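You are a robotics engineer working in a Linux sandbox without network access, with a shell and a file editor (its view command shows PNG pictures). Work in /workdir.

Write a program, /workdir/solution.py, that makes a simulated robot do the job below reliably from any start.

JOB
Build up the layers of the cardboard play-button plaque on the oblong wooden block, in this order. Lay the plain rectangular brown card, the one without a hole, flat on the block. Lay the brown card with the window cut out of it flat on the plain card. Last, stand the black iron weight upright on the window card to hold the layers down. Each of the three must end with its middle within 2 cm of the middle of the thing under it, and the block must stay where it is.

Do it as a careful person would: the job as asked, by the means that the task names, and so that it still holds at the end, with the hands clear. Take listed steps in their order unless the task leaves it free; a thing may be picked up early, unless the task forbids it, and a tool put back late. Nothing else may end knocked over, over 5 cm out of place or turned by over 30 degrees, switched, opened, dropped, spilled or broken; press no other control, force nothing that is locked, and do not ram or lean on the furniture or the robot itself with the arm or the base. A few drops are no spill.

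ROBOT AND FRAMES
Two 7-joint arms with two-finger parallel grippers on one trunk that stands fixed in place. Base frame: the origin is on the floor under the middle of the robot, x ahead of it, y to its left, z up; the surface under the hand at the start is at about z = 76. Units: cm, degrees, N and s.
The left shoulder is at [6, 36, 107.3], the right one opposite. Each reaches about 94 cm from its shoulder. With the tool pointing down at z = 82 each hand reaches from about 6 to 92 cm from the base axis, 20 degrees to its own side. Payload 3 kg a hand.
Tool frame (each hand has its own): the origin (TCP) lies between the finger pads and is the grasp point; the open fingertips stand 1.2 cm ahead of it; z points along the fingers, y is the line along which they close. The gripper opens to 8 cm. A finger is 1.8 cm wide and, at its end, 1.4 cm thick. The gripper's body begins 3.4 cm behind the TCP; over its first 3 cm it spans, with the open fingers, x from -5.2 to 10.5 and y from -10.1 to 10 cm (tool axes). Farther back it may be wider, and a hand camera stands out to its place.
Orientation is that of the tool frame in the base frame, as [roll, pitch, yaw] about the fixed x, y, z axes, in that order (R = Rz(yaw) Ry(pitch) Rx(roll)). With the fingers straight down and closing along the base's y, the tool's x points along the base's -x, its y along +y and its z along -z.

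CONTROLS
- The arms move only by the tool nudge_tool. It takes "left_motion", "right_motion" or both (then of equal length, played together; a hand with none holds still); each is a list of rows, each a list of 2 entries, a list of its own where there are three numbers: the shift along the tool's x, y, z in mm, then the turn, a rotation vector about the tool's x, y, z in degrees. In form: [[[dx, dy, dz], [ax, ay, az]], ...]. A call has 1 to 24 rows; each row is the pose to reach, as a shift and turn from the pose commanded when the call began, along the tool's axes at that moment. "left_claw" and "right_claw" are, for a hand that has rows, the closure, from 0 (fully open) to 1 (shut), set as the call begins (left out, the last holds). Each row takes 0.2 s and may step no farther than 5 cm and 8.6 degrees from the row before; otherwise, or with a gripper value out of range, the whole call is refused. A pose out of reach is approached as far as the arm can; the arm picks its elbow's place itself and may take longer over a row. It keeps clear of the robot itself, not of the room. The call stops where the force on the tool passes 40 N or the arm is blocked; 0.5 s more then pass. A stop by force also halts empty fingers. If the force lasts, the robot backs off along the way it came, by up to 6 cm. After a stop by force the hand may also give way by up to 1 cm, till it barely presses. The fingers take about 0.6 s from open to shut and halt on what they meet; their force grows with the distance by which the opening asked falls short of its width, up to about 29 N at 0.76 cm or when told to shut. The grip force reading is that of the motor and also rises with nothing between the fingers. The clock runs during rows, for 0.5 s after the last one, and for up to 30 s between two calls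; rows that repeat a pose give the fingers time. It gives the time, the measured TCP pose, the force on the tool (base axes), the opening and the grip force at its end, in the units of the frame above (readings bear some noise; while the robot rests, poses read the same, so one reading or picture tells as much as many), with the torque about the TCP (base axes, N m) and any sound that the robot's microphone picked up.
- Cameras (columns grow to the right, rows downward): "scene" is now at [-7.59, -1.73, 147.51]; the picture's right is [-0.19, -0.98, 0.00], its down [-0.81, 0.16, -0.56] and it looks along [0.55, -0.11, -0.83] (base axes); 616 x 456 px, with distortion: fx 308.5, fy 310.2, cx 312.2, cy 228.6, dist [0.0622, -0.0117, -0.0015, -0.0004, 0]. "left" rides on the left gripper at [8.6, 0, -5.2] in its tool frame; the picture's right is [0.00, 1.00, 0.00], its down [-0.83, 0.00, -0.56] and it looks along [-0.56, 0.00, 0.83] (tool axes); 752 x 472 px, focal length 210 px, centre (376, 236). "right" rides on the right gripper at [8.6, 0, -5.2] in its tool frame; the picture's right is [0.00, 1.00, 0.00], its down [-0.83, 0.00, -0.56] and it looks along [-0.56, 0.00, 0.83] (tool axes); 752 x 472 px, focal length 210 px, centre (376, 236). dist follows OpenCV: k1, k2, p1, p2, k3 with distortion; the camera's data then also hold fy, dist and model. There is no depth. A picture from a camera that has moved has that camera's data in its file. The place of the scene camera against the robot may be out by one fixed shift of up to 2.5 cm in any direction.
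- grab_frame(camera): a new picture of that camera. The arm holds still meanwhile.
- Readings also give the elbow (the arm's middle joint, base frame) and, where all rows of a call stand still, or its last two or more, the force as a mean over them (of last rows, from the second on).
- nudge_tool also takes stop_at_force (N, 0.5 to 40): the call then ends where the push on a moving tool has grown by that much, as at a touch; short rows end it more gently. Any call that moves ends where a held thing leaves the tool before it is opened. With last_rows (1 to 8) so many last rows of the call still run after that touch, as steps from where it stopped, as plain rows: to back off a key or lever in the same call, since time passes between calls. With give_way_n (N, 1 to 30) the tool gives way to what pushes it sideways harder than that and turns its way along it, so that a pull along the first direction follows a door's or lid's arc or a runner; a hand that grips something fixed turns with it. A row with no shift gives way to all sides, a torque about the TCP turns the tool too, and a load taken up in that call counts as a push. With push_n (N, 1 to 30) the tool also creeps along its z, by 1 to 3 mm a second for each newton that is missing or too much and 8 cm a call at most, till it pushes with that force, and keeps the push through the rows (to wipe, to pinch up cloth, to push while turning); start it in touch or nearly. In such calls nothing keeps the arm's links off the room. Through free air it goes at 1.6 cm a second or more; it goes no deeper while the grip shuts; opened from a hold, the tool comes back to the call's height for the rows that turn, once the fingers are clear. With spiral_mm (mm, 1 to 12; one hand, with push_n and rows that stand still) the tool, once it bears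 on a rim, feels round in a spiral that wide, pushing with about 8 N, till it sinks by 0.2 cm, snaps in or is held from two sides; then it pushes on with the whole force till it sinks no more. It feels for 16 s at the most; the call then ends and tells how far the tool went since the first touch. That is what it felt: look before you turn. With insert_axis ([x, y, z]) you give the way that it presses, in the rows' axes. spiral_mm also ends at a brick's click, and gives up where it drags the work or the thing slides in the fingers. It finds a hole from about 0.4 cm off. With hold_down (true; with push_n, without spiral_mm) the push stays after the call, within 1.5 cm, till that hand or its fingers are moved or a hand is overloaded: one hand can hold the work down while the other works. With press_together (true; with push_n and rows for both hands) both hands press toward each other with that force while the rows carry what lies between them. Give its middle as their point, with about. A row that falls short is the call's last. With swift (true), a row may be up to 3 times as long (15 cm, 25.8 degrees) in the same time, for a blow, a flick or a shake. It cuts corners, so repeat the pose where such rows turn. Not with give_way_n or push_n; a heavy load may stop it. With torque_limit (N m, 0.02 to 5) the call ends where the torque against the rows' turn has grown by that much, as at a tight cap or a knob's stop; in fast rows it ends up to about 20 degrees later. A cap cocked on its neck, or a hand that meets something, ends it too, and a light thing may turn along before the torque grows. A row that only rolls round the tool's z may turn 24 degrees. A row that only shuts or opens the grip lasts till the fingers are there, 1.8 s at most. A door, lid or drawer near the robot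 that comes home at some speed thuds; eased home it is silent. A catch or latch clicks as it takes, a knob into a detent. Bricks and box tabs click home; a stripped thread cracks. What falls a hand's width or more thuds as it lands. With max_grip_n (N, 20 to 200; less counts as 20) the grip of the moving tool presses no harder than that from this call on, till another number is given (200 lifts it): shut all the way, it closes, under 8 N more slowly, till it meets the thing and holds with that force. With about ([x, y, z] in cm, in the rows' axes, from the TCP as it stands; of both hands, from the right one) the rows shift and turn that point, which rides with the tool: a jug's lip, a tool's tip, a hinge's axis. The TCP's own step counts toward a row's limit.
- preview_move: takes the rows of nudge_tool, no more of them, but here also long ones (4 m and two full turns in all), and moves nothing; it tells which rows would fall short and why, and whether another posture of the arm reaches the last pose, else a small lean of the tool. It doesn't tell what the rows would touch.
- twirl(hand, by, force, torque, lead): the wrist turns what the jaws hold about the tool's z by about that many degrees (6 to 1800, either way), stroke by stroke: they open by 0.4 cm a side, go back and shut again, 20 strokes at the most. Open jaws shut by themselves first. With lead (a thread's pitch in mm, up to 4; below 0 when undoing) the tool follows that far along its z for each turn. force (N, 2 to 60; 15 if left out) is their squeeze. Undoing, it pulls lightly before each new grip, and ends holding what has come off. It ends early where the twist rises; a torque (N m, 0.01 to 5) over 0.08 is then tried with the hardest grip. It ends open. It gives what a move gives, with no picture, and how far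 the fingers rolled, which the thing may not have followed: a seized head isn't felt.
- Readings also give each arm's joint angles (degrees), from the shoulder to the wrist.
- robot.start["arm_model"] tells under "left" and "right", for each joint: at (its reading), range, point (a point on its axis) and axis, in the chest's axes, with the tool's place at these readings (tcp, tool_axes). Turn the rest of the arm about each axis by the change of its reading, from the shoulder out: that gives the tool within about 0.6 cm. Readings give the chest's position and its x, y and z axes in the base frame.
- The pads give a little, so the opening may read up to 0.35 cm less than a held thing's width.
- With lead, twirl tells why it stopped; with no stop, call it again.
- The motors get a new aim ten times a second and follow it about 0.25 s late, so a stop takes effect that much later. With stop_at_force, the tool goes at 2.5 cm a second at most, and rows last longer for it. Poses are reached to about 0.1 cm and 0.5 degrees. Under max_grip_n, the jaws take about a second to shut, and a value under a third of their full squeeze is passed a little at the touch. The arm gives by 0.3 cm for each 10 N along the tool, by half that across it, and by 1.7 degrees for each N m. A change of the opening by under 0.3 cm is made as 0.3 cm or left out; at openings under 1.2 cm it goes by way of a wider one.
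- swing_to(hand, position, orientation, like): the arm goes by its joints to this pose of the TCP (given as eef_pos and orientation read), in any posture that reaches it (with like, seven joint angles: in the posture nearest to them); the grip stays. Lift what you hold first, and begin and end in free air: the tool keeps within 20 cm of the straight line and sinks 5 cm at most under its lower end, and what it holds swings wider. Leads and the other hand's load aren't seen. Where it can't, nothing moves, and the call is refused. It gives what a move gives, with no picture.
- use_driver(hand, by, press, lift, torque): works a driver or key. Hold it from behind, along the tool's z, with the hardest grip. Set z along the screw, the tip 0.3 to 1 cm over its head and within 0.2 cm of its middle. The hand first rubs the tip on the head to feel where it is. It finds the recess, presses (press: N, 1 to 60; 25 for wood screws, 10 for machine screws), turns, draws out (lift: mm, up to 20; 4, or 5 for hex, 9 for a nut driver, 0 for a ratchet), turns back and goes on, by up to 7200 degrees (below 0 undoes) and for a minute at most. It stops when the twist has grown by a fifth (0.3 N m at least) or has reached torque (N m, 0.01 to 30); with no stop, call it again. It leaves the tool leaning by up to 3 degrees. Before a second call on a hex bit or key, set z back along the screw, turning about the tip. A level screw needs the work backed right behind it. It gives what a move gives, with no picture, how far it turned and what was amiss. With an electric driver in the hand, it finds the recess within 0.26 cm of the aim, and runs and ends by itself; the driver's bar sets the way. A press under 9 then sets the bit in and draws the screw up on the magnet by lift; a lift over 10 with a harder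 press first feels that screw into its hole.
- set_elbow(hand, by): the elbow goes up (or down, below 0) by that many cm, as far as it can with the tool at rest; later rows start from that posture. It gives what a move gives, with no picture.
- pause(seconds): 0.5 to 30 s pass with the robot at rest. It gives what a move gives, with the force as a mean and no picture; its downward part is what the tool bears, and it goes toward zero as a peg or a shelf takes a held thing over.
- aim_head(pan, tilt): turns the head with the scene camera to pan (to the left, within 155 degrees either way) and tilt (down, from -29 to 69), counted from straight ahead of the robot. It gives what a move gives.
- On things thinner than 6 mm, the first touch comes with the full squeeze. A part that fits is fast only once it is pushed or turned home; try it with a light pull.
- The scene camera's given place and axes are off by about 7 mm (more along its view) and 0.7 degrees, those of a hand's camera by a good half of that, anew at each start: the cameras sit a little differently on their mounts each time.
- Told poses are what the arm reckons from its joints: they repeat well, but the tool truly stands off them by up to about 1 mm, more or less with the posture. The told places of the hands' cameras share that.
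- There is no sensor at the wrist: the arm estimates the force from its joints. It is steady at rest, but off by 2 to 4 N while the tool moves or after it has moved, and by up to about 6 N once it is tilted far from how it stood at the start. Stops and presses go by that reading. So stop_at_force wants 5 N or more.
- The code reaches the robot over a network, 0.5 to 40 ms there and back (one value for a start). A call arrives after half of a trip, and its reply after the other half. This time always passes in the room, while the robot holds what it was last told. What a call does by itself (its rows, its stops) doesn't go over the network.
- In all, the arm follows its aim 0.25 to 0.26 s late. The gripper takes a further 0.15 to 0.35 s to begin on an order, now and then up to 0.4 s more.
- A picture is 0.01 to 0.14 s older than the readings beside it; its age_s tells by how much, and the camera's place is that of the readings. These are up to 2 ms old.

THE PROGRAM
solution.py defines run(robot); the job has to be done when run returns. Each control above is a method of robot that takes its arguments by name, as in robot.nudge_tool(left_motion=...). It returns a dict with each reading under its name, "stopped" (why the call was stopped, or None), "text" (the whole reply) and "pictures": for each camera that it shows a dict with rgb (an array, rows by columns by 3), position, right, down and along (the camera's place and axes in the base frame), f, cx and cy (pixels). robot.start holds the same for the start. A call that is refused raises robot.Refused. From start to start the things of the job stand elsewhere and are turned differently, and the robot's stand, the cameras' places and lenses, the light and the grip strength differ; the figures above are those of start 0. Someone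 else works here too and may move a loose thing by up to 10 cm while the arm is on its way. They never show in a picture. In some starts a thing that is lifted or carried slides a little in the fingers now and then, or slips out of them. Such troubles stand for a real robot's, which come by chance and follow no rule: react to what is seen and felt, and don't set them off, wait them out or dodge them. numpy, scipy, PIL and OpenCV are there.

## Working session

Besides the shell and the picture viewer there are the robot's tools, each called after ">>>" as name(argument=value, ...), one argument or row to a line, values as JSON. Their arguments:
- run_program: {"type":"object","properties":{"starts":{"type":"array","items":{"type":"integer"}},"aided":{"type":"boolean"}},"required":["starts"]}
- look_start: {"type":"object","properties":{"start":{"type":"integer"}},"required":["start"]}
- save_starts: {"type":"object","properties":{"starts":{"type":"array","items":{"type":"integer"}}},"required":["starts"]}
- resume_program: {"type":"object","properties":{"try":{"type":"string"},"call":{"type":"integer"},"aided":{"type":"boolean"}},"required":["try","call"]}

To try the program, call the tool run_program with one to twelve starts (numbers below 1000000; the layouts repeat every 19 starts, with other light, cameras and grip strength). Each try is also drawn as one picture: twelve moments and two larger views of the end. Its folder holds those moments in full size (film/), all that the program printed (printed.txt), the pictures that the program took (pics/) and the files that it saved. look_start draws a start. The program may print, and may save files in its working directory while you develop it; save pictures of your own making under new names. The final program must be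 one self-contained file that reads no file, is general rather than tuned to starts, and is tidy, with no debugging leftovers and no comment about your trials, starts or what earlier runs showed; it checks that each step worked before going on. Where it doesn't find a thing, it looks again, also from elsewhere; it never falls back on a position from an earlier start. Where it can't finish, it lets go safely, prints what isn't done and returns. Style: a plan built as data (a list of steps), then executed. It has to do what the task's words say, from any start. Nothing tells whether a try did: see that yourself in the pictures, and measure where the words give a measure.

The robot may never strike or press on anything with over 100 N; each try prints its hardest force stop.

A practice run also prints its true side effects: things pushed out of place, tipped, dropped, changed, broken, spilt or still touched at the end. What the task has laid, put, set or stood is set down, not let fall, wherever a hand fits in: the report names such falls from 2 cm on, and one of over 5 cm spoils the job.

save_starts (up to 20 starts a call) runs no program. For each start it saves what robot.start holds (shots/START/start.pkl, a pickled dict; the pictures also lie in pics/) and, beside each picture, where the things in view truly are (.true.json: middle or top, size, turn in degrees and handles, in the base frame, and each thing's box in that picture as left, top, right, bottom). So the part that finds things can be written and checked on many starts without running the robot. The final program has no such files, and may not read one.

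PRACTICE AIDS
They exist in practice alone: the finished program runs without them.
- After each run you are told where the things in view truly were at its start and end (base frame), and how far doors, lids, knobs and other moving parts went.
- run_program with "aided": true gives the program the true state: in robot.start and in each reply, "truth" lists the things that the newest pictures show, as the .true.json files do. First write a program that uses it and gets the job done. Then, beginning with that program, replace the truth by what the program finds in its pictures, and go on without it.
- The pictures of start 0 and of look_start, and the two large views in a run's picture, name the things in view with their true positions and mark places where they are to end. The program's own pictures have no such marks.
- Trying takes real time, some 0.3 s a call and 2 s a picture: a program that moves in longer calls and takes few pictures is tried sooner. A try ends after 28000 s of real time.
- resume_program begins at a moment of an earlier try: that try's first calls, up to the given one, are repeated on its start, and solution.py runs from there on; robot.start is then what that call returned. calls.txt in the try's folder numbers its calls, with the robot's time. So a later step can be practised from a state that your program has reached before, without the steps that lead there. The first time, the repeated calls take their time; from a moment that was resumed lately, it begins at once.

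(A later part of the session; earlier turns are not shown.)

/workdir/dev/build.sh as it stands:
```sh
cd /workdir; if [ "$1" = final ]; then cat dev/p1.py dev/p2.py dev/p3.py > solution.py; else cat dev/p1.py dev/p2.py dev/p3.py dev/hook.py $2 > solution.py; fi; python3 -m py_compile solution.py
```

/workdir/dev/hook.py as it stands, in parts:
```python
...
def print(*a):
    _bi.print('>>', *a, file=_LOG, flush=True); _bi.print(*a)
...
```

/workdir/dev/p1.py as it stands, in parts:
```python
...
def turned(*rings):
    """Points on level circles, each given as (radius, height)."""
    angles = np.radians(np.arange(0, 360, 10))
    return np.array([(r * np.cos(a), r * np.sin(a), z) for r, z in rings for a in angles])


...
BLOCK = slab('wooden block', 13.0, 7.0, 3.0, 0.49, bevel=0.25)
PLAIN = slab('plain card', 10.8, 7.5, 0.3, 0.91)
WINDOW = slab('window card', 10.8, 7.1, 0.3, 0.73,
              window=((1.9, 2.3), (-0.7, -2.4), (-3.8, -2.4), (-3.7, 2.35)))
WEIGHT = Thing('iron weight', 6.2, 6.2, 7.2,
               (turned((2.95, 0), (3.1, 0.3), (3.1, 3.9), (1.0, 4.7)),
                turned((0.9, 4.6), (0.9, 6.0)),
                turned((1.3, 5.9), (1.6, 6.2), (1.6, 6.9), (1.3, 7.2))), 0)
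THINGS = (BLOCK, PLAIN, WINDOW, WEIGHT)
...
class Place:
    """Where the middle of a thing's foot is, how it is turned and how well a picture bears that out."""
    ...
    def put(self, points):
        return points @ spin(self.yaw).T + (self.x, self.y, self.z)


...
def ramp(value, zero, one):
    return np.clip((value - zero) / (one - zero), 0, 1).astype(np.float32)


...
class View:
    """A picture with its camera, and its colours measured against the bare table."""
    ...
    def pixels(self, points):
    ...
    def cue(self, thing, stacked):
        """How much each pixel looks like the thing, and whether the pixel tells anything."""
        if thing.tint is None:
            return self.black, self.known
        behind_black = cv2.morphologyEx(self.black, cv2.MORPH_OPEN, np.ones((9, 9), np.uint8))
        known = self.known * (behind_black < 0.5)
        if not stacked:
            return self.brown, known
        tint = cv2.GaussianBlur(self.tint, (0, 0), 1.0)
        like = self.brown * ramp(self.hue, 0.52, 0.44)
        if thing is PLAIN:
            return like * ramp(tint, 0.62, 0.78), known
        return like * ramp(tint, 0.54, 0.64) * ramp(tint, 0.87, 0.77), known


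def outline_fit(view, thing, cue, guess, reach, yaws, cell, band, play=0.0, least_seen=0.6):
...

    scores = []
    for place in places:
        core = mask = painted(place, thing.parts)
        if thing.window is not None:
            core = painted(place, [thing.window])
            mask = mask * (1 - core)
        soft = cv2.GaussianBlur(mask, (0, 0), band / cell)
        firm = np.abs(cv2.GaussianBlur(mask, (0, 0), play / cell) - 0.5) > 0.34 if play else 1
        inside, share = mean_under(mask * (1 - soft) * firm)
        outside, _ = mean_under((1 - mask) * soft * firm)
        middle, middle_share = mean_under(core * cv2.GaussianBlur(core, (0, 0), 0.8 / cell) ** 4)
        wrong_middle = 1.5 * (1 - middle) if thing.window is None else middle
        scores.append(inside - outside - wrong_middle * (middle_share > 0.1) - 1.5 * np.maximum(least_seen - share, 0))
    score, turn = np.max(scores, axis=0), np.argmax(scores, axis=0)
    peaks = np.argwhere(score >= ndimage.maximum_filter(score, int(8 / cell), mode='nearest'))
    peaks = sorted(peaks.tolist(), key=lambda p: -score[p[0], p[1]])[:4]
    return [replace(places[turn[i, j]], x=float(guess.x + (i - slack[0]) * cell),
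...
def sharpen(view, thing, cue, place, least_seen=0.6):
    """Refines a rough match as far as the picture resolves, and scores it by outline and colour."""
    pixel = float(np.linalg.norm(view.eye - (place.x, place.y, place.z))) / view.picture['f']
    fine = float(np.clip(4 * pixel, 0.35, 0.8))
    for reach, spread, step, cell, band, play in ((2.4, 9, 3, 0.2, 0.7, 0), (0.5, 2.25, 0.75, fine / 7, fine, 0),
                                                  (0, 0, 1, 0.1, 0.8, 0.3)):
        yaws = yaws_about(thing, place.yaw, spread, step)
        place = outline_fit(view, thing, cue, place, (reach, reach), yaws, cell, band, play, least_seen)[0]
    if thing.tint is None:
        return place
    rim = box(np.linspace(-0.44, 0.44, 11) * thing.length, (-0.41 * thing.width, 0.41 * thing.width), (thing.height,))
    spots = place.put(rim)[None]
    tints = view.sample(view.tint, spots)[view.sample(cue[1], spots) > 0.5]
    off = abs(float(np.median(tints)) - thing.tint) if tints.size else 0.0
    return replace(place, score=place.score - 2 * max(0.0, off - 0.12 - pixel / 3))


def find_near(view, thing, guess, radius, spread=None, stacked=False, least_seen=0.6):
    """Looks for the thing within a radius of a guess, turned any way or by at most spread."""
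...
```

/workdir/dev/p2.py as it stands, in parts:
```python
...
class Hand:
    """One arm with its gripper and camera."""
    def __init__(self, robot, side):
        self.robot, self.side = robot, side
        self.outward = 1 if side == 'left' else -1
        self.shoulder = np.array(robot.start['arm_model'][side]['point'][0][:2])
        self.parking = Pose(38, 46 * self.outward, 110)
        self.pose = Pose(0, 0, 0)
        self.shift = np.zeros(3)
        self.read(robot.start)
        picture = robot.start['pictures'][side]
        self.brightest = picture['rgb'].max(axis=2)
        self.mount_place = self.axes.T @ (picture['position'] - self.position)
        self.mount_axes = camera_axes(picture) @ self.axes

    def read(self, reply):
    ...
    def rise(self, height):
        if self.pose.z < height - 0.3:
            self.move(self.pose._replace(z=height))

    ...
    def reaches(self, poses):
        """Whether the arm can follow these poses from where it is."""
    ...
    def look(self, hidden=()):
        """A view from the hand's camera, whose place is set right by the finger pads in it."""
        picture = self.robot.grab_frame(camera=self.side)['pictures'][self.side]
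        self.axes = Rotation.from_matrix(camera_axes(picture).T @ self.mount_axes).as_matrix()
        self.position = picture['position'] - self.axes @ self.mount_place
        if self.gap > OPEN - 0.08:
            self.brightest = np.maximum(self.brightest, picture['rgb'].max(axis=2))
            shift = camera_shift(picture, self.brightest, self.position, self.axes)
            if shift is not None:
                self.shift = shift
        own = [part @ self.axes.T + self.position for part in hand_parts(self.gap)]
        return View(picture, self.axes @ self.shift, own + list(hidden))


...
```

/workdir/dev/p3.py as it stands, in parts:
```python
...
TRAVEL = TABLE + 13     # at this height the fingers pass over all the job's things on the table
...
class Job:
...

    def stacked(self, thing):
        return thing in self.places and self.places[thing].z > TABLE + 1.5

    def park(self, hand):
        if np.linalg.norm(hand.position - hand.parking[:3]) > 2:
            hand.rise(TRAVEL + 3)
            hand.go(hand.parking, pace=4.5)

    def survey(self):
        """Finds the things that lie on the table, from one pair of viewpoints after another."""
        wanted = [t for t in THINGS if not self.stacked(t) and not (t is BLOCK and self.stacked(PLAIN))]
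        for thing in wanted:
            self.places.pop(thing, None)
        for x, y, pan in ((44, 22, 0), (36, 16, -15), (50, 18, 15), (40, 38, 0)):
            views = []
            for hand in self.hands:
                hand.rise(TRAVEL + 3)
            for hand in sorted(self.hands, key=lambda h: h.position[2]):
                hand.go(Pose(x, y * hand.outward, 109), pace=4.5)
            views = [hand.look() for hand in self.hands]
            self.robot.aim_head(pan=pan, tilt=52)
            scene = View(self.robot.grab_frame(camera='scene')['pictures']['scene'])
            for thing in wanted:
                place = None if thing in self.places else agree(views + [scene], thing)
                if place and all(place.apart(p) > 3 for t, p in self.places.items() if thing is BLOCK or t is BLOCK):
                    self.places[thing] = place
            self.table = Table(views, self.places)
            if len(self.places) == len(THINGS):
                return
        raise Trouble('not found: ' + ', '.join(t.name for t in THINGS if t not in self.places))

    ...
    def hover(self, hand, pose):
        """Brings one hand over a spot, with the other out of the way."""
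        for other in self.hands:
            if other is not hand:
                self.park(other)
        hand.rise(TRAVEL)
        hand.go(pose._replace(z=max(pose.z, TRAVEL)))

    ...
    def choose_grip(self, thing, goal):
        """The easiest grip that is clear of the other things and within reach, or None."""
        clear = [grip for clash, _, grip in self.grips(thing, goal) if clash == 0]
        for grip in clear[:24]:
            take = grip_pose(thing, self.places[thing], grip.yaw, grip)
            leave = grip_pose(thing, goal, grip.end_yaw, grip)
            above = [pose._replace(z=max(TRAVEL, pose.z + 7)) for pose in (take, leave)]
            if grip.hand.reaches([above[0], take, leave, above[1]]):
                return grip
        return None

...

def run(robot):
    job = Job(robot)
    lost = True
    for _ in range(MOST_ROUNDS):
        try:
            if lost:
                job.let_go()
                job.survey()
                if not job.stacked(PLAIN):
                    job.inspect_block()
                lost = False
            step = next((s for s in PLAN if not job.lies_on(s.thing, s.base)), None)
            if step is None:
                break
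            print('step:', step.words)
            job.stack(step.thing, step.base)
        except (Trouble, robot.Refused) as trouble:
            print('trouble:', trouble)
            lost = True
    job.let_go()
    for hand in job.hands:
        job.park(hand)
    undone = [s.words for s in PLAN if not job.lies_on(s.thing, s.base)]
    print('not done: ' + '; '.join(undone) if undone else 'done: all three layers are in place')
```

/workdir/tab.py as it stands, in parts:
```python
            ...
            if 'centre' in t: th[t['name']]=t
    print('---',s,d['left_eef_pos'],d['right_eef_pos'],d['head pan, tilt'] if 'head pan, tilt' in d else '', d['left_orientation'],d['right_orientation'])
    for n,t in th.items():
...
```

```bash
cd /workdir; cat > dev/off.py <<'E'
import sys,json,glob,os,re
exec(open('/workdir/dev/p1.py').read()+open('/workdir/dev/p2.py').read()+open('/workdir/dev/p3.py').read())
KEY={'B':BLOCK,'P':PLAIN,'W':WINDOW,'G':WEIGHT}
def load(f):
    c=json.load(open(f[:-4]+'.json')); c={k:(np.array(v) if isinstance(v,list) else v) for k,v in c.items()}; c['rgb']=cv2.imread(f)[:,:,::-1].copy(); return c
def replay(run):
    """yields (call number, hand name, view, truth, hand) for each picture of a run"""
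    run=glob.glob(f'/workdir/runs/{run}*')[0]; s=int(run.split('start')[-1])
    raw=[json.loads(l) for l in open(run+'/raw.jsonl')]
    pics=[f for f in sorted(glob.glob(run+'/pics/*.png'),key=lambda f:int(os.path.basename(f).split('_')[0])) if not os.path.basename(f).startswith('000')]
    class R: pass
    r=R(); r.start={'pictures':{h:load(f'{run}/pics/000_{h}.png') for h in ('left','right')},'arm_model':{'left':{'point':[[6,36,0]]},'right':{'point':[[6,-36,0]]}}}
    r.start.update(json.load(open(run+'/start.json')) if os.path.exists(run+'/start.json') else {k:v for k,v in __import__('pickle').load(open(f'/workdir/shots/{s}/start.pkl','rb')).items() if k!='pictures'})
    hands={h:Hand(r,h) for h in ('left','right')}; k=0
    for e in raw:
        if e['name']=='grab_frame':
            pic=load(pics[k]); k+=1
            if e['h']=='scene': yield e['n'],'scene',(lambda pic=pic:View(pic)),e,None; continue
            r.grab_frame=lambda camera,pic=pic:{'pictures':{camera:pic}}
            v=hands[e['h']].look(); yield e['n'],e['h'],(lambda v=v:v),e,hands[e['h']]
        elif 'left_eef_pos' in e:
            for h in hands.values(): h.read(e)
def true_place(e,key):
    t=e['tr'][key]; th=KEY[key]; z=round(t[2]-th.height/2+0.04,1)
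    return Place(t[0],t[1],z,t[3]+(90 if key in 'PW' else 0))
def draw(v,thing,p,im,col=(0,0,255)):
    for part in thing.parts+((thing.window,) if thing.window is not None else ()):
        cv2.polylines(im,[cv2.convexHull(v.pixels(p.put(part)).astype('i4'))],True,col)
E
sed -i "s/^def run(robot):\n    _run//" dev/hook.py; python3 - <<'E'
s=open('/workdir/dev/hook.py').read()
s=s.replace("def run(robot):\n","def run(robot):\n    _json.dump({k: v for k, v in robot.start.items() if k not in ('pictures', 'truth', 'text')}, open('start.json', 'w'))\n")
open('/workdir/dev/hook.py','w').write(s)
E
cat > dev/t3.py <<'E'
exec(open('/workdir/dev/off.py').read())
rows=[]
want={int(a.split(':')[0]):a.split(':')[1] for a in sys.argv[2:]}
for n,h,v,e,hand in replay(sys.argv[1]):
    if n in want:
        v=v(); k=want[n]; t=KEY[k]; p=true_place(e,k); st=p.z>78.5
        f=find_near(v,t,p,3,20,st); print(n,k,p,f)
        a=v.picture['rgb'][:,:,::-1].copy(); c=v.cue(t,st); b=np.dstack([(c[0]*c[1]*255+(1-c[1])*90)]*3).astype('u1'); ti=cv2.applyColorMap((np.clip(v.tint/1.2,0,1)*255).astype('u1'),cv2.COLORMAP_JET)
        draw(v,t,f,b); u=v.pixels(p.put(np.zeros((1,3))))[0].astype(int); x0=int(np.clip(u[0]-170,0,412)); y0=int(np.clip(u[1]-120,0,212))
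        rows.append(np.hstack([i[y0:y0+260,x0:x0+340] for i in (a,b,ti)]))
cv2.imwrite('/workdir/pics/a.png',np.vstack(rows))
E
grep -n -B1 "see window card 6[34].* 79" runs/007_start0/log.txt | cut -c1-150; python3 dev/t3.py 007 29:P $(grep -B1 "see window card 6[34].* 79" runs/007_start0/log.txt | head -1 | awk '{print $1+1}'):W 99:G
```

```text
67-63 nudg r t69 61.36 -5.0 88.53 yaw1.5 Fz -0.6 gap 7.99 0.1  
68:      see window card 64.12 -4.99 79.3 yaw 0.2 s 0.81
29 P Place(x=64.0, y=-5.1, z=79.0, yaw=1.0, score=0.0) Place(x=64.3, y=-4.8999999999999995, z=79.0, yaw=1.0, score=0.80914306640625)
64 W Place(x=64.3, y=-4.9, z=79.3, yaw=2.0, score=0.0) Place(x=64.14999999999999, y=-5.000000000000001, z=79.3, yaw=-0.25, score=0.8035821914672852)
99 G Place(x=59.5, y=-24.6, z=76.0, yaw=-158.0, score=0.0) Place(x=59.55, y=-24.650000000000002, z=76.0, yaw=0.0, score=0.6305992603302002)
```

View /workdir/pics/a.png

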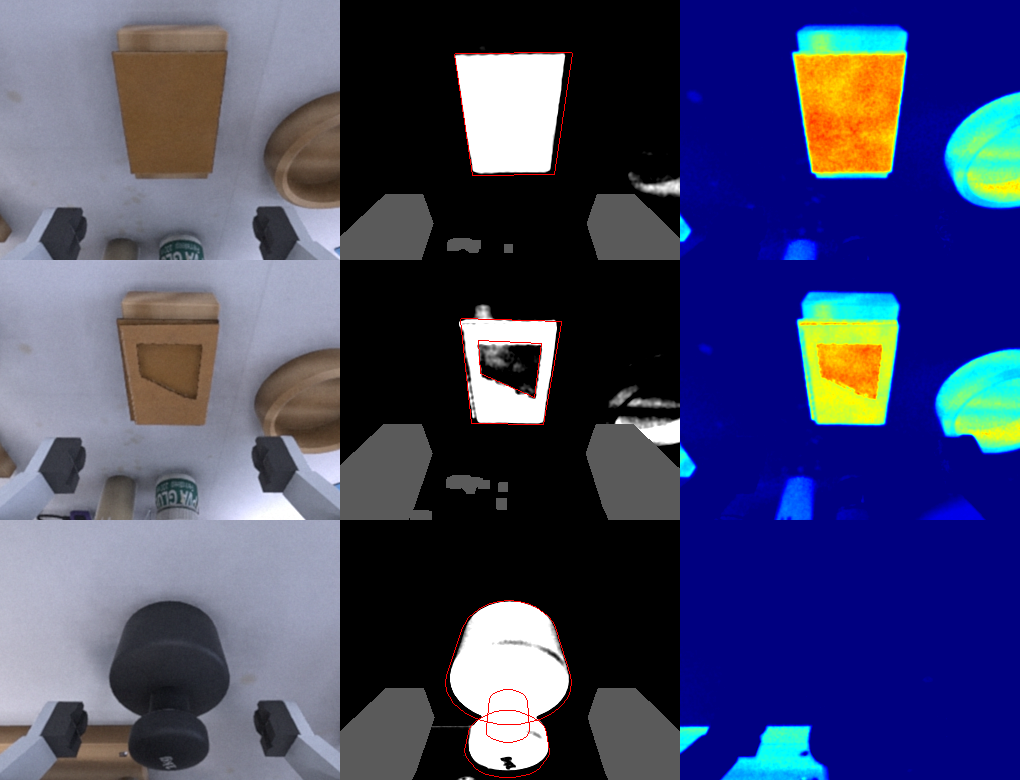

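```bash
cd /workdir; python3 - <<'E'
s=open('dev/p1.py').read()
s=s.replace("""        firm = np.abs(cv2.GaussianBlur(mask, (0, 0), play / cell) - 0.5) > 0.34 if play else 1
""","""        firm = (2 * cv2.GaussianBlur(mask, (0, 0), play / cell) - 1) ** 2 if play else 1
""")
s=s.replace("""    fine = float(np.clip(4 * pixel, 0.35, 0.8))
    for reach, spread, step, cell, band, play in ((2.4, 9, 3, 0.2, 0.7, 0), (0.5, 2.25, 0.75, fine / 7, fine, 0),
                                                  (0, 0, 1, 0.1, 0.8, 0.3)):
""","""    fine = float(np.clip(4 * pixel, 0.35, 0.8))
    passes = (2.4, 9, 3, 0.2, 0.7, 0.2), (0.5, 2.25, 0.75, fine / 8, fine, fine / 3), (0, 0, 1, 0.1, 0.8, 0.4)
    for reach, spread, step, cell, band, play in passes:
""")
s=s.replace("""               (turned((2.95, 0), (3.1, 0.3), (3.1, 3.9), (1.0, 4.7)),
                turned((0.9, 4.6), (0.9, 6.0)),
                turned((1.3, 5.9), (1.6, 6.2), (1.6, 6.9), (1.3, 7.2))), 0)""","""               (turned((2.85, 0), (3.0, 0.3), (3.0, 3.8), (1.0, 4.6)),
                turned((0.85, 4.6), (0.85, 6.0)),
                turned((1.2, 5.9), (1.5, 6.2), (1.5, 6.8), (1.1, 7.2))), 0)""")
s=s.replace("""        if thing.tint is None:
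            return self.black, self.known
        behind_black = cv2.morphologyEx(self.black, cv2.MORPH_OPEN, np.ones((9, 9), np.uint8))
        known = self.known * (behind_black < 0.5)
        if not stacked:
            return self.brown, known
        tint = cv2.GaussianBlur(self.tint, (0, 0), 1.0)
        like = self.brown * ramp(self.hue, 0.52, 0.44)
        if thing is PLAIN:
            return like * ramp(tint, 0.62, 0.78), known
        return like * ramp(tint, 0.54, 0.64) * ramp(tint, 0.87, 0.77), known
""","""        speck = np.ones((5, 5), np.uint8)
        if thing.tint is None:
            return cv2.morphologyEx(self.black, cv2.MORPH_CLOSE, speck), self.known
        known = self.known * (cv2.morphologyEx(self.black, cv2.MORPH_OPEN, speck, iterations=2) < 0.5)
        if not stacked:
            return self.brown, known
        tint = cv2.GaussianBlur(self.tint, (0, 0), 1.0)
        like = ramp(tint, 0.64, 0.78) if thing is PLAIN else ramp(tint, 0.56, 0.66) * ramp(tint, 0.86, 0.78)
        like = cv2.morphologyEx(like * ramp(self.hue, 0.52, 0.44), cv2.MORPH_OPEN, speck)
        return self.brown * cv2.dilate(like, speck[:3, :3]), known
""")
open('dev/p1.py','w').write(s)
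s=open('dev/p3.py').read()
s=s.replace("""        for other in self.hands:
            if other is not hand:
                self.park(other)
        hand.rise(TRAVEL)""","""        self.park(self.other(hand))
        hand.rise(TRAVEL)""")
s=s.replace("""    def stacked(self, thing):""","""    def other(self, hand):
        return self.hands[hand is self.hands[0]]

    def stacked(self, thing):""")
s=s.replace("""            if grip.hand.reaches(""","""            self.park(self.other(grip.hand))
            if grip.hand.reaches(""")
s=s.replace("            views = []\n","")
open('dev/p3.py','w').write(s)
E
python3 dev/t3.py 007 29:P 64:W 99:G 16:P 18:P; sh dev/build.sh
```

```text
16 P Place(x=44.0, y=-6.6, z=76.0, yaw=0.0, score=0.0) Place(x=43.9875, y=-6.6875, z=76.0, yaw=0.75, score=0.9785181283950806)
18 P Place(x=44.0, y=-6.6, z=76.0, yaw=0.0, score=0.0) Place(x=43.94375000000001, y=-6.6875, z=76.0, yaw=0.0, score=0.9712971448898315)
29 P Place(x=64.0, y=-5.1, z=79.0, yaw=1.0, score=0.0) Place(x=64.15625, y=-5.14375, z=79.0, yaw=1.0, score=0.9582589864730835)
64 W Place(x=64.3, y=-4.9, z=79.3, yaw=2.0, score=0.0) Place(x=64.125, y=-4.987500000000001, z=79.3, yaw=0.5, score=0.8228110671043396)
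99 G Place(x=59.5, y=-24.6, z=76.0, yaw=-158.0, score=0.0) Place(x=59.331250000000004, y=-24.64375, z=76.0, yaw=0.0, score=0.9049584865570068)
```

>>> run_program(
  starts=[1,4,11,12,16,18],
  aided=true,
)

```text
start 1: the program ran to its end; ended at 96 s after 72 calls; force stops 0; side effects: none; picture: runs/008_start1/film.png
truly, at the start (base frame, cm): cardboard blank middle [32.8, -18.4, 76.1], turned -90.0 degrees; wooden plinth top [54.0, -10.0, 78.9], turned 0.0 degrees; window card middle [44.0, 15.0, 76.1], turned -90.0 degrees; top cardboard blank top [32.8, -18.4, 76.3], turned -90.0 degrees; iron weight middle [46.1, -20.3, 79.6], turned -34.0 degrees; wooden plinth middle [54.0, -10.0, 77.5], turned 0.0 degrees; press screw middle [65.0, -42.5, 100.0], turned to 0.0 degrees (shut 0.0, open 1800.0); press-out ring middle [58.8, 6.0, 77.5], turned -90.0 degrees; press yoke middle [66.5, -42.5, 87.0], slid to 0.0 (shut 0.0, open 6.0); clipboard middle [76.0, 36.5, 76.8], turned 44.0 degrees; press platen middle [66.5, -42.5, 84.4], slid to -0.0 (shut 0.0, open 1.4); board clip middle [66.5, 46.4, 77.6], turned to -0.0 degrees (shut 0.0, open 28.0); glue brush middle [80.1, -18.4, 84.8], turned 60.0 degrees; glue jar lid middle [77.5, -8.5, 81.7], turned -80.0 degrees; glue brush pot middle [78.5, -17.5, 80.2], turned -90.0 degrees; glue jar middle [77.5, -8.5, 79.0], turned -80.0 degrees
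truly, at the end (base frame, cm): cardboard blank middle [54.6, -9.8, 79.1], turned -90.0 degrees; wooden plinth top [54.0, -10.0, 78.9], turned 0.0 degrees; window card middle [54.6, -9.9, 79.4], turned -91.0 degrees; top cardboard blank top [54.6, -9.9, 79.2], turned -90.0 degrees; iron weight middle [54.6, -9.8, 83.1], turned -34.0 degrees; press screw middle [65.0, -42.5, 100.0], turned to 0.0 degrees (shut 0.0, open 1800.0); press yoke middle [66.5, -42.5, 87.0], slid to 0.0 (shut 0.0, open 6.0); press platen middle [66.5, -42.5, 84.4], slid to -0.0 (shut 0.0, open 1.4); board clip middle [66.5, 46.4, 77.6], turned to -0.0 degrees (shut 0.0, open 28.0)
truly, parts that move: press screw turns from 0 (shut) to 1800 (open) degrees: 0 at the start, 0 to 0 on the way, 0 at the end; press yoke slides from 0 (shut) to 60 (open) mm: 0 at the start, 0 to 0 on the way, 0 at the end; press platen slides from 0 (shut) to 14 (open) mm: -0 at the start, -0 to -0 on the way, -0 at the end; board clip turns from 0 (shut) to 28 (open) degrees: -0 at the start, -0 to -0 on the way, -0 at the end; glue gun switch slides from 0 (shut) to 7 (open) mm: 0 at the start, 0 to 0 on the way, 0 at the end; hot-melt stick slides from 0 (shut) to 64 (open) mm: 0 at the start, 0 to 0 on the way, 0 at the end; glue gun trigger turns from 0 (shut) to 16 (open) degrees: -0 at the start, -0 to -0 on the way, -0 at the end
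step: lay the plain card on the block
step: lay the window card on the plain card
step: stand the weight on the window card
done: all three layers are in place

start 4: the program ran to its end; ended at 106 s after 78 calls; force stops 0; side effects: none; picture: runs/008_start4/film.png
truly, at the start (base frame, cm): cardboard blank middle [54.6, 11.9, 76.1], turned -90.0 degrees; wooden plinth top [74.0, -5.0, 78.9], turned 0.0 degrees; window card middle [64.0, 20.0, 76.1], turned -90.0 degrees; top cardboard blank top [54.6, 11.9, 76.3], turned -90.0 degrees; iron weight middle [50.2, -20.9, 79.6], turned -137.0 degrees; press screw middle [85.0, -37.5, 100.0], turned to 0.0 degrees (shut 0.0, open 1800.0); wooden plinth middle [74.0, -5.0, 77.5], turned 0.0 degrees; press yoke middle [86.5, -37.5, 87.0], slid to 0.0 (shut 0.0, open 6.0); press platen middle [86.5, -37.5, 84.4], slid to -0.0 (shut 0.0, open 1.4)
truly, at the end (base frame, cm): cardboard blank middle [74.0, -5.1, 79.1], turned -90.0 degrees; wooden plinth top [74.0, -5.0, 78.9], turned 0.0 degrees; window card middle [73.8, -5.1, 79.4], turned -89.0 degrees; top cardboard blank top [74.0, -5.1, 79.2], turned -90.0 degrees; iron weight middle [74.0, -5.0, 83.1], turned -137.0 degrees
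truly, parts that move: press screw turns from 0 (shut) to 1800 (open) degrees: 0 at the start, 0 to 0 on the way, 0 at the end; press yoke slides from 0 (shut) to 60 (open) mm: 0 at the start, 0 to 0 on the way, 0 at the end; press platen slides from 0 (shut) to 14 (open) mm: -0 at the start, -0 to -0 on the way, -0 at the end; hot-melt stick slides from 0 (shut) to 64 (open) mm: 0 at the start, 0 to 0 on the way, 0 at the end; board clip turns from 0 (shut) to 28 (open) degrees: -0 at the start, -0 to -0 on the way, -0 at the end; glue gun trigger turns from 0 (shut) to 16 (open) degrees: -0 at the start, -0 to -0 on the way, -0 at the end
step: lay the plain card on the block
step: lay the window card on the plain card
the window card has been moved
step: lay the window card on the plain card
step: stand the weight on the window card
done: all three layers are in place

start 11: the program ran to its end; ended at 180 s after 177 calls; force stops 0; side effects: none; picture: runs/008_start11/film.png
truly, at the start (base frame, cm): cardboard blank middle [32.8, 24.2, 76.1], turned -90.0 degrees; wooden plinth top [54.0, 0.0, 78.9], turned 0.0 degrees; window card middle [44.0, 25.0, 76.1], turned -90.0 degrees; top cardboard blank top [32.8, 24.2, 76.3], turned -90.0 degrees; iron weight middle [46.8, -24.5, 79.6], turned -137.0 degrees; wooden plinth middle [54.0, 0.0, 77.5], turned 0.0 degrees; press screw middle [65.0, -32.5, 100.0], turned to 0.0 degrees (shut 0.0, open 1800.0); press-out ring middle [58.8, 16.0, 77.5], turned -90.0 degrees; press yoke middle [66.5, -32.5, 87.0], slid to 0.0 (shut 0.0, open 6.0); press platen middle [66.5, -32.5, 84.4], slid to -0.0 (shut 0.0, open 1.4); glue brush middle [80.1, -8.5, 84.8], turned 60.0 degrees; glue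 jar lid middle [77.5, 1.5, 81.7], turned -80.0 degrees; glue brush pot middle [78.5, -7.5, 80.2], turned -90.0 degrees; glue jar middle [77.5, 1.5, 79.0], turned -80.0 degrees; board clip middle [66.5, 56.4, 77.6], turned to -0.0 degrees (shut 0.0, open 28.0); clipboard middle [76.0, 46.5, 76.8], turned 44.0 degrees
truly, at the end (base frame, cm): cardboard blank middle [54.1, 0.0, 79.1], turned -90.0 degrees; wooden plinth top [54.0, 0.0, 78.9], turned 0.0 degrees; window card middle [54.2, 0.0, 79.4], turned -89.0 degrees; top cardboard blank top [54.1, 0.0, 79.3], turned -90.0 degrees; iron weight middle [46.8, -24.5, 79.6], turned -137.0 degrees; press screw middle [65.0, -32.5, 100.0], turned to 0.0 degrees (shut 0.0, open 1800.0); press yoke middle [66.5, -32.5, 87.0], slid to 0.0 (shut 0.0, open 6.0); press platen middle [66.5, -32.5, 84.4], slid to -0.0 (shut 0.0, open 1.4); board clip middle [66.5, 56.4, 77.6], turned to -0.0 degrees (shut 0.0, open 28.0)
truly, parts that move: press screw turns from 0 (shut) to 1800 (open) degrees: 0 at the start, 0 to 0 on the way, 0 at the end; press yoke slides from 0 (shut) to 60 (open) mm: 0 at the start, 0 to 0 on the way, 0 at the end; press platen slides from 0 (shut) to 14 (open) mm: -0 at the start, -0 to -0 on the way, -0 at the end; board clip turns from 0 (shut) to 28 (open) degrees: -0 at the start, -0 to -0 on the way, -0 at the end; glue gun trigger turns from 0 (shut) to 16 (open) degrees: -0 at the start, -0 to -0 on the way, -0 at the end; hot-melt stick slides from 0 (shut) to 64 (open) mm: 0 at the start, 0 to 0 on the way, 0 at the end
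step: lay the plain card on the block
step: lay the window card on the plain card
the window card has been moved
step: lay the window card on the plain card
step: stand the weight on the window card
the iron weight has been moved
step: stand the weight on the window card
the iron weight has been moved
step: stand the weight on the window card
the iron weight has been moved
step: stand the weight on the window card
the iron weight has been moved
step: stand the weight on the window card
the iron weight has been moved
step: stand the weight on the window card
the iron weight has been moved
step: stand the weight on the window card
the iron weight has been moved
step: stand the weight on the window card
the iron weight has been moved
step: stand the weight on the window card
the iron weight has been moved
step: stand the weight on the window card
the iron weight has been moved
step: stand the weight on the window card
the iron weight has been moved
step: stand the weight on the window card
the iron weight has been moved
step: stand the weight on the window card
the iron weight has been moved
not done: stand the weight on the window card

start 12: the program ran to its end; ended at 98 s after 70 calls; force stops 0; side effects: none; picture: runs/008_start12/film.png
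truly, at the start (base frame, cm): cardboard blank middle [47.0, 23.7, 76.1], turned -90.0 degrees; wooden plinth top [69.0, -5.0, 78.9], turned 0.0 degrees; window card middle [59.0, 20.0, 76.1], turned -90.0 degrees; top cardboard blank top [47.0, 23.7, 76.3], turned -90.0 degrees; iron weight middle [57.6, -9.9, 79.6], turned -95.0 degrees; wooden plinth middle [69.0, -5.0, 77.5], turned 0.0 degrees; press screw middle [80.0, -37.5, 100.0], turned to 0.0 degrees (shut 0.0, open 1800.0); press-out ring middle [73.8, 11.0, 77.5], turned -90.0 degrees; press yoke middle [81.5, -37.5, 87.0], slid to 0.0 (shut 0.0, open 6.0); press platen middle [81.5, -37.5, 84.4], slid to -0.0 (shut 0.0, open 1.4); glue jar lid middle [92.5, -3.5, 81.7], turned -80.0 degrees; glue brush middle [95.1, -13.5, 84.8], turned 60.0 degrees; glue brush pot middle [93.5, -12.5, 80.2], turned -90.0 degrees; glue jar middle [92.5, -3.5, 79.0], turned -80.0 degrees; board clip middle [81.5, 51.4, 77.6], turned to -0.0 degrees (shut 0.0, open 28.0)
truly, at the end (base frame, cm): cardboard blank middle [69.1, -5.0, 79.1], turned -90.0 degrees; wooden plinth top [69.0, -5.0, 78.9], turned 0.0 degrees; window card middle [69.1, -4.9, 79.4], turned -89.0 degrees; top cardboard blank top [69.1, -5.0, 79.2], turned -90.0 degrees; iron weight middle [69.2, -5.0, 83.1], turned -95.0 degrees; press screw middle [80.0, -37.5, 100.0], turned to 0.0 degrees (shut 0.0, open 1800.0)
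truly, parts that move: press screw turns from 0 (shut) to 1800 (open) degrees: 0 at the start, 0 to 0 on the way, 0 at the end; press yoke slides from 0 (shut) to 60 (open) mm: 0 at the start, 0 to 0 on the way, 0 at the end; press platen slides from 0 (shut) to 14 (open) mm: -0 at the start, -0 to -0 on the way, -0 at the end; board clip turns from 0 (shut) to 28 (open) degrees: -0 at the start, -0 to -0 on the way, -0 at the end; hot-melt stick slides from 0 (shut) to 64 (open) mm: 0 at the start, 0 to 0 on the way, 0 at the end
step: lay the plain card on the block
step: lay the window card on the plain card
step: stand the weight on the window card
done: all three layers are in place

start 16: the program ran to its end; ended at 112 s after 89 calls; force stops 0; side effects: none; picture: runs/008_start16/film.png
truly, at the start (base frame, cm): cardboard blank middle [57.5, -16.2, 76.1], turned -90.0 degrees; wooden plinth top [64.0, -5.0, 78.9], turned 0.0 degrees; window card middle [54.0, 20.0, 76.1], turned -90.0 degrees; top cardboard blank top [57.5, -16.2, 76.3], turned -90.0 degrees; iron weight middle [59.6, -28.5, 79.6], turned 143.0 degrees; press screw middle [75.0, -37.5, 100.0], turned to 0.0 degrees (shut 0.0, open 1800.0); press yoke middle [76.5, -37.5, 87.0], slid to 0.0 (shut 0.0, open 6.0); press platen middle [76.5, -37.5, 84.4], slid to -0.0 (shut 0.0, open 1.4); press-out ring middle [68.8, 11.0, 77.5], turned -90.0 degrees; wooden plinth middle [64.0, -5.0, 77.5], turned 0.0 degrees; glue brush middle [90.1, -13.5, 84.8], turned 60.0 degrees; board clip middle [76.5, 51.4, 77.6], turned to -0.0 degrees (shut 0.0, open 28.0); glue brush pot middle [88.5, -12.5, 80.2], turned -90.0 degrees; clipboard middle [86.0, 41.5, 76.8], turned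 44.0 degrees
truly, at the end (base frame, cm): cardboard blank middle [64.2, -4.9, 79.1], turned -90.0 degrees; wooden plinth top [64.0, -5.0, 78.9], turned 0.0 degrees; window card middle [64.2, -4.9, 79.4], turned -90.0 degrees; top cardboard blank top [64.2, -4.9, 79.2], turned -90.0 degrees; iron weight middle [64.2, -4.8, 83.1], turned 143.0 degrees; press screw middle [75.0, -37.5, 100.0], turned to 0.0 degrees (shut 0.0, open 1800.0)
truly, parts that move: press screw turns from 0 (shut) to 1800 (open) degrees: 0 at the start, 0 to 0 on the way, 0 at the end; press yoke slides from 0 (shut) to 60 (open) mm: 0 at the start, 0 to 0 on the way, 0 at the end; press platen slides from 0 (shut) to 14 (open) mm: -0 at the start, -0 to -0 on the way, -0 at the end; board clip turns from 0 (shut) to 28 (open) degrees: -0 at the start, -0 to -0 on the way, -0 at the end; hot-melt stick slides from 0 (shut) to 64 (open) mm: 0 at the start, 0 to 0 on the way, 0 at the end
step: lay the plain card on the block
setting the iron weight aside
step: lay the plain card on the block
step: lay the window card on the plain card
step: stand the weight on the window card
done: all three layers are in place

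start 18: the program ran to its end; ended at 142 s after 139 calls; force stops 0; side effects: none; picture: runs/008_start18/film.png
truly, at the start (base frame, cm): cardboard blank middle [50.2, -25.1, 76.1], turned -90.0 degrees; wooden plinth top [64.0, -15.0, 78.9], turned 0.0 degrees; window card middle [54.0, 10.0, 76.1], turned -90.0 degrees; top cardboard blank top [50.2, -25.1, 76.3], turned -90.0 degrees; iron weight middle [39.5, -22.8, 79.6], turned 99.0 degrees; wooden plinth middle [64.0, -15.0, 77.5], turned 0.0 degrees; press-out ring middle [68.8, 1.0, 77.5], turned -90.0 degrees; press screw middle [75.0, -47.5, 100.0], turned to 0.0 degrees (shut 0.0, open 1800.0); press yoke middle [76.5, -47.5, 87.0], slid to 0.0 (shut 0.0, open 6.0); press platen middle [76.5, -47.5, 84.4], slid to -0.0 (shut 0.0, open 1.4)
truly, at the end (base frame, cm): cardboard blank middle [64.0, -15.0, 79.1], turned -90.0 degrees; wooden plinth top [64.0, -15.0, 78.9], turned 0.0 degrees; window card middle [64.0, -14.9, 79.4], turned -90.0 degrees; top cardboard blank top [64.0, -15.0, 79.2], turned -90.0 degrees; iron weight middle [64.1, -14.8, 83.1], turned 97.0 degrees; press screw middle [75.0, -47.5, 100.0], turned to 0.0 degrees (shut 0.0, open 1800.0); press yoke middle [76.5, -47.5, 87.0], slid to 0.0 (shut 0.0, open 6.0)
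truly, parts that move: press screw turns from 0 (shut) to 1800 (open) degrees: 0 at the start, 0 to 0 on the way, 0 at the end; press yoke slides from 0 (shut) to 60 (open) mm: 0 at the start, 0 to 0 on the way, 0 at the end; press platen slides from 0 (shut) to 14 (open) mm: -0 at the start, -0 to -0 on the way, -0 at the end; glue gun trigger turns from 0 (shut) to 16 (open) degrees: -0 at the start, -0 to -0 on the way, -0 at the end; board clip turns from 0 (shut) to 28 (open) degrees: -0 at the start, -0 to -0 on the way, -0 at the end
step: lay the plain card on the block
trouble: the right hand was held up (out of reach)
step: lay the plain card on the block
setting the iron weight aside
step: lay the plain card on the block
step: lay the window card on the plain card
step: stand the weight on the window card
the iron weight has been moved
step: stand the weight on the window card
done: all three layers are in place
```

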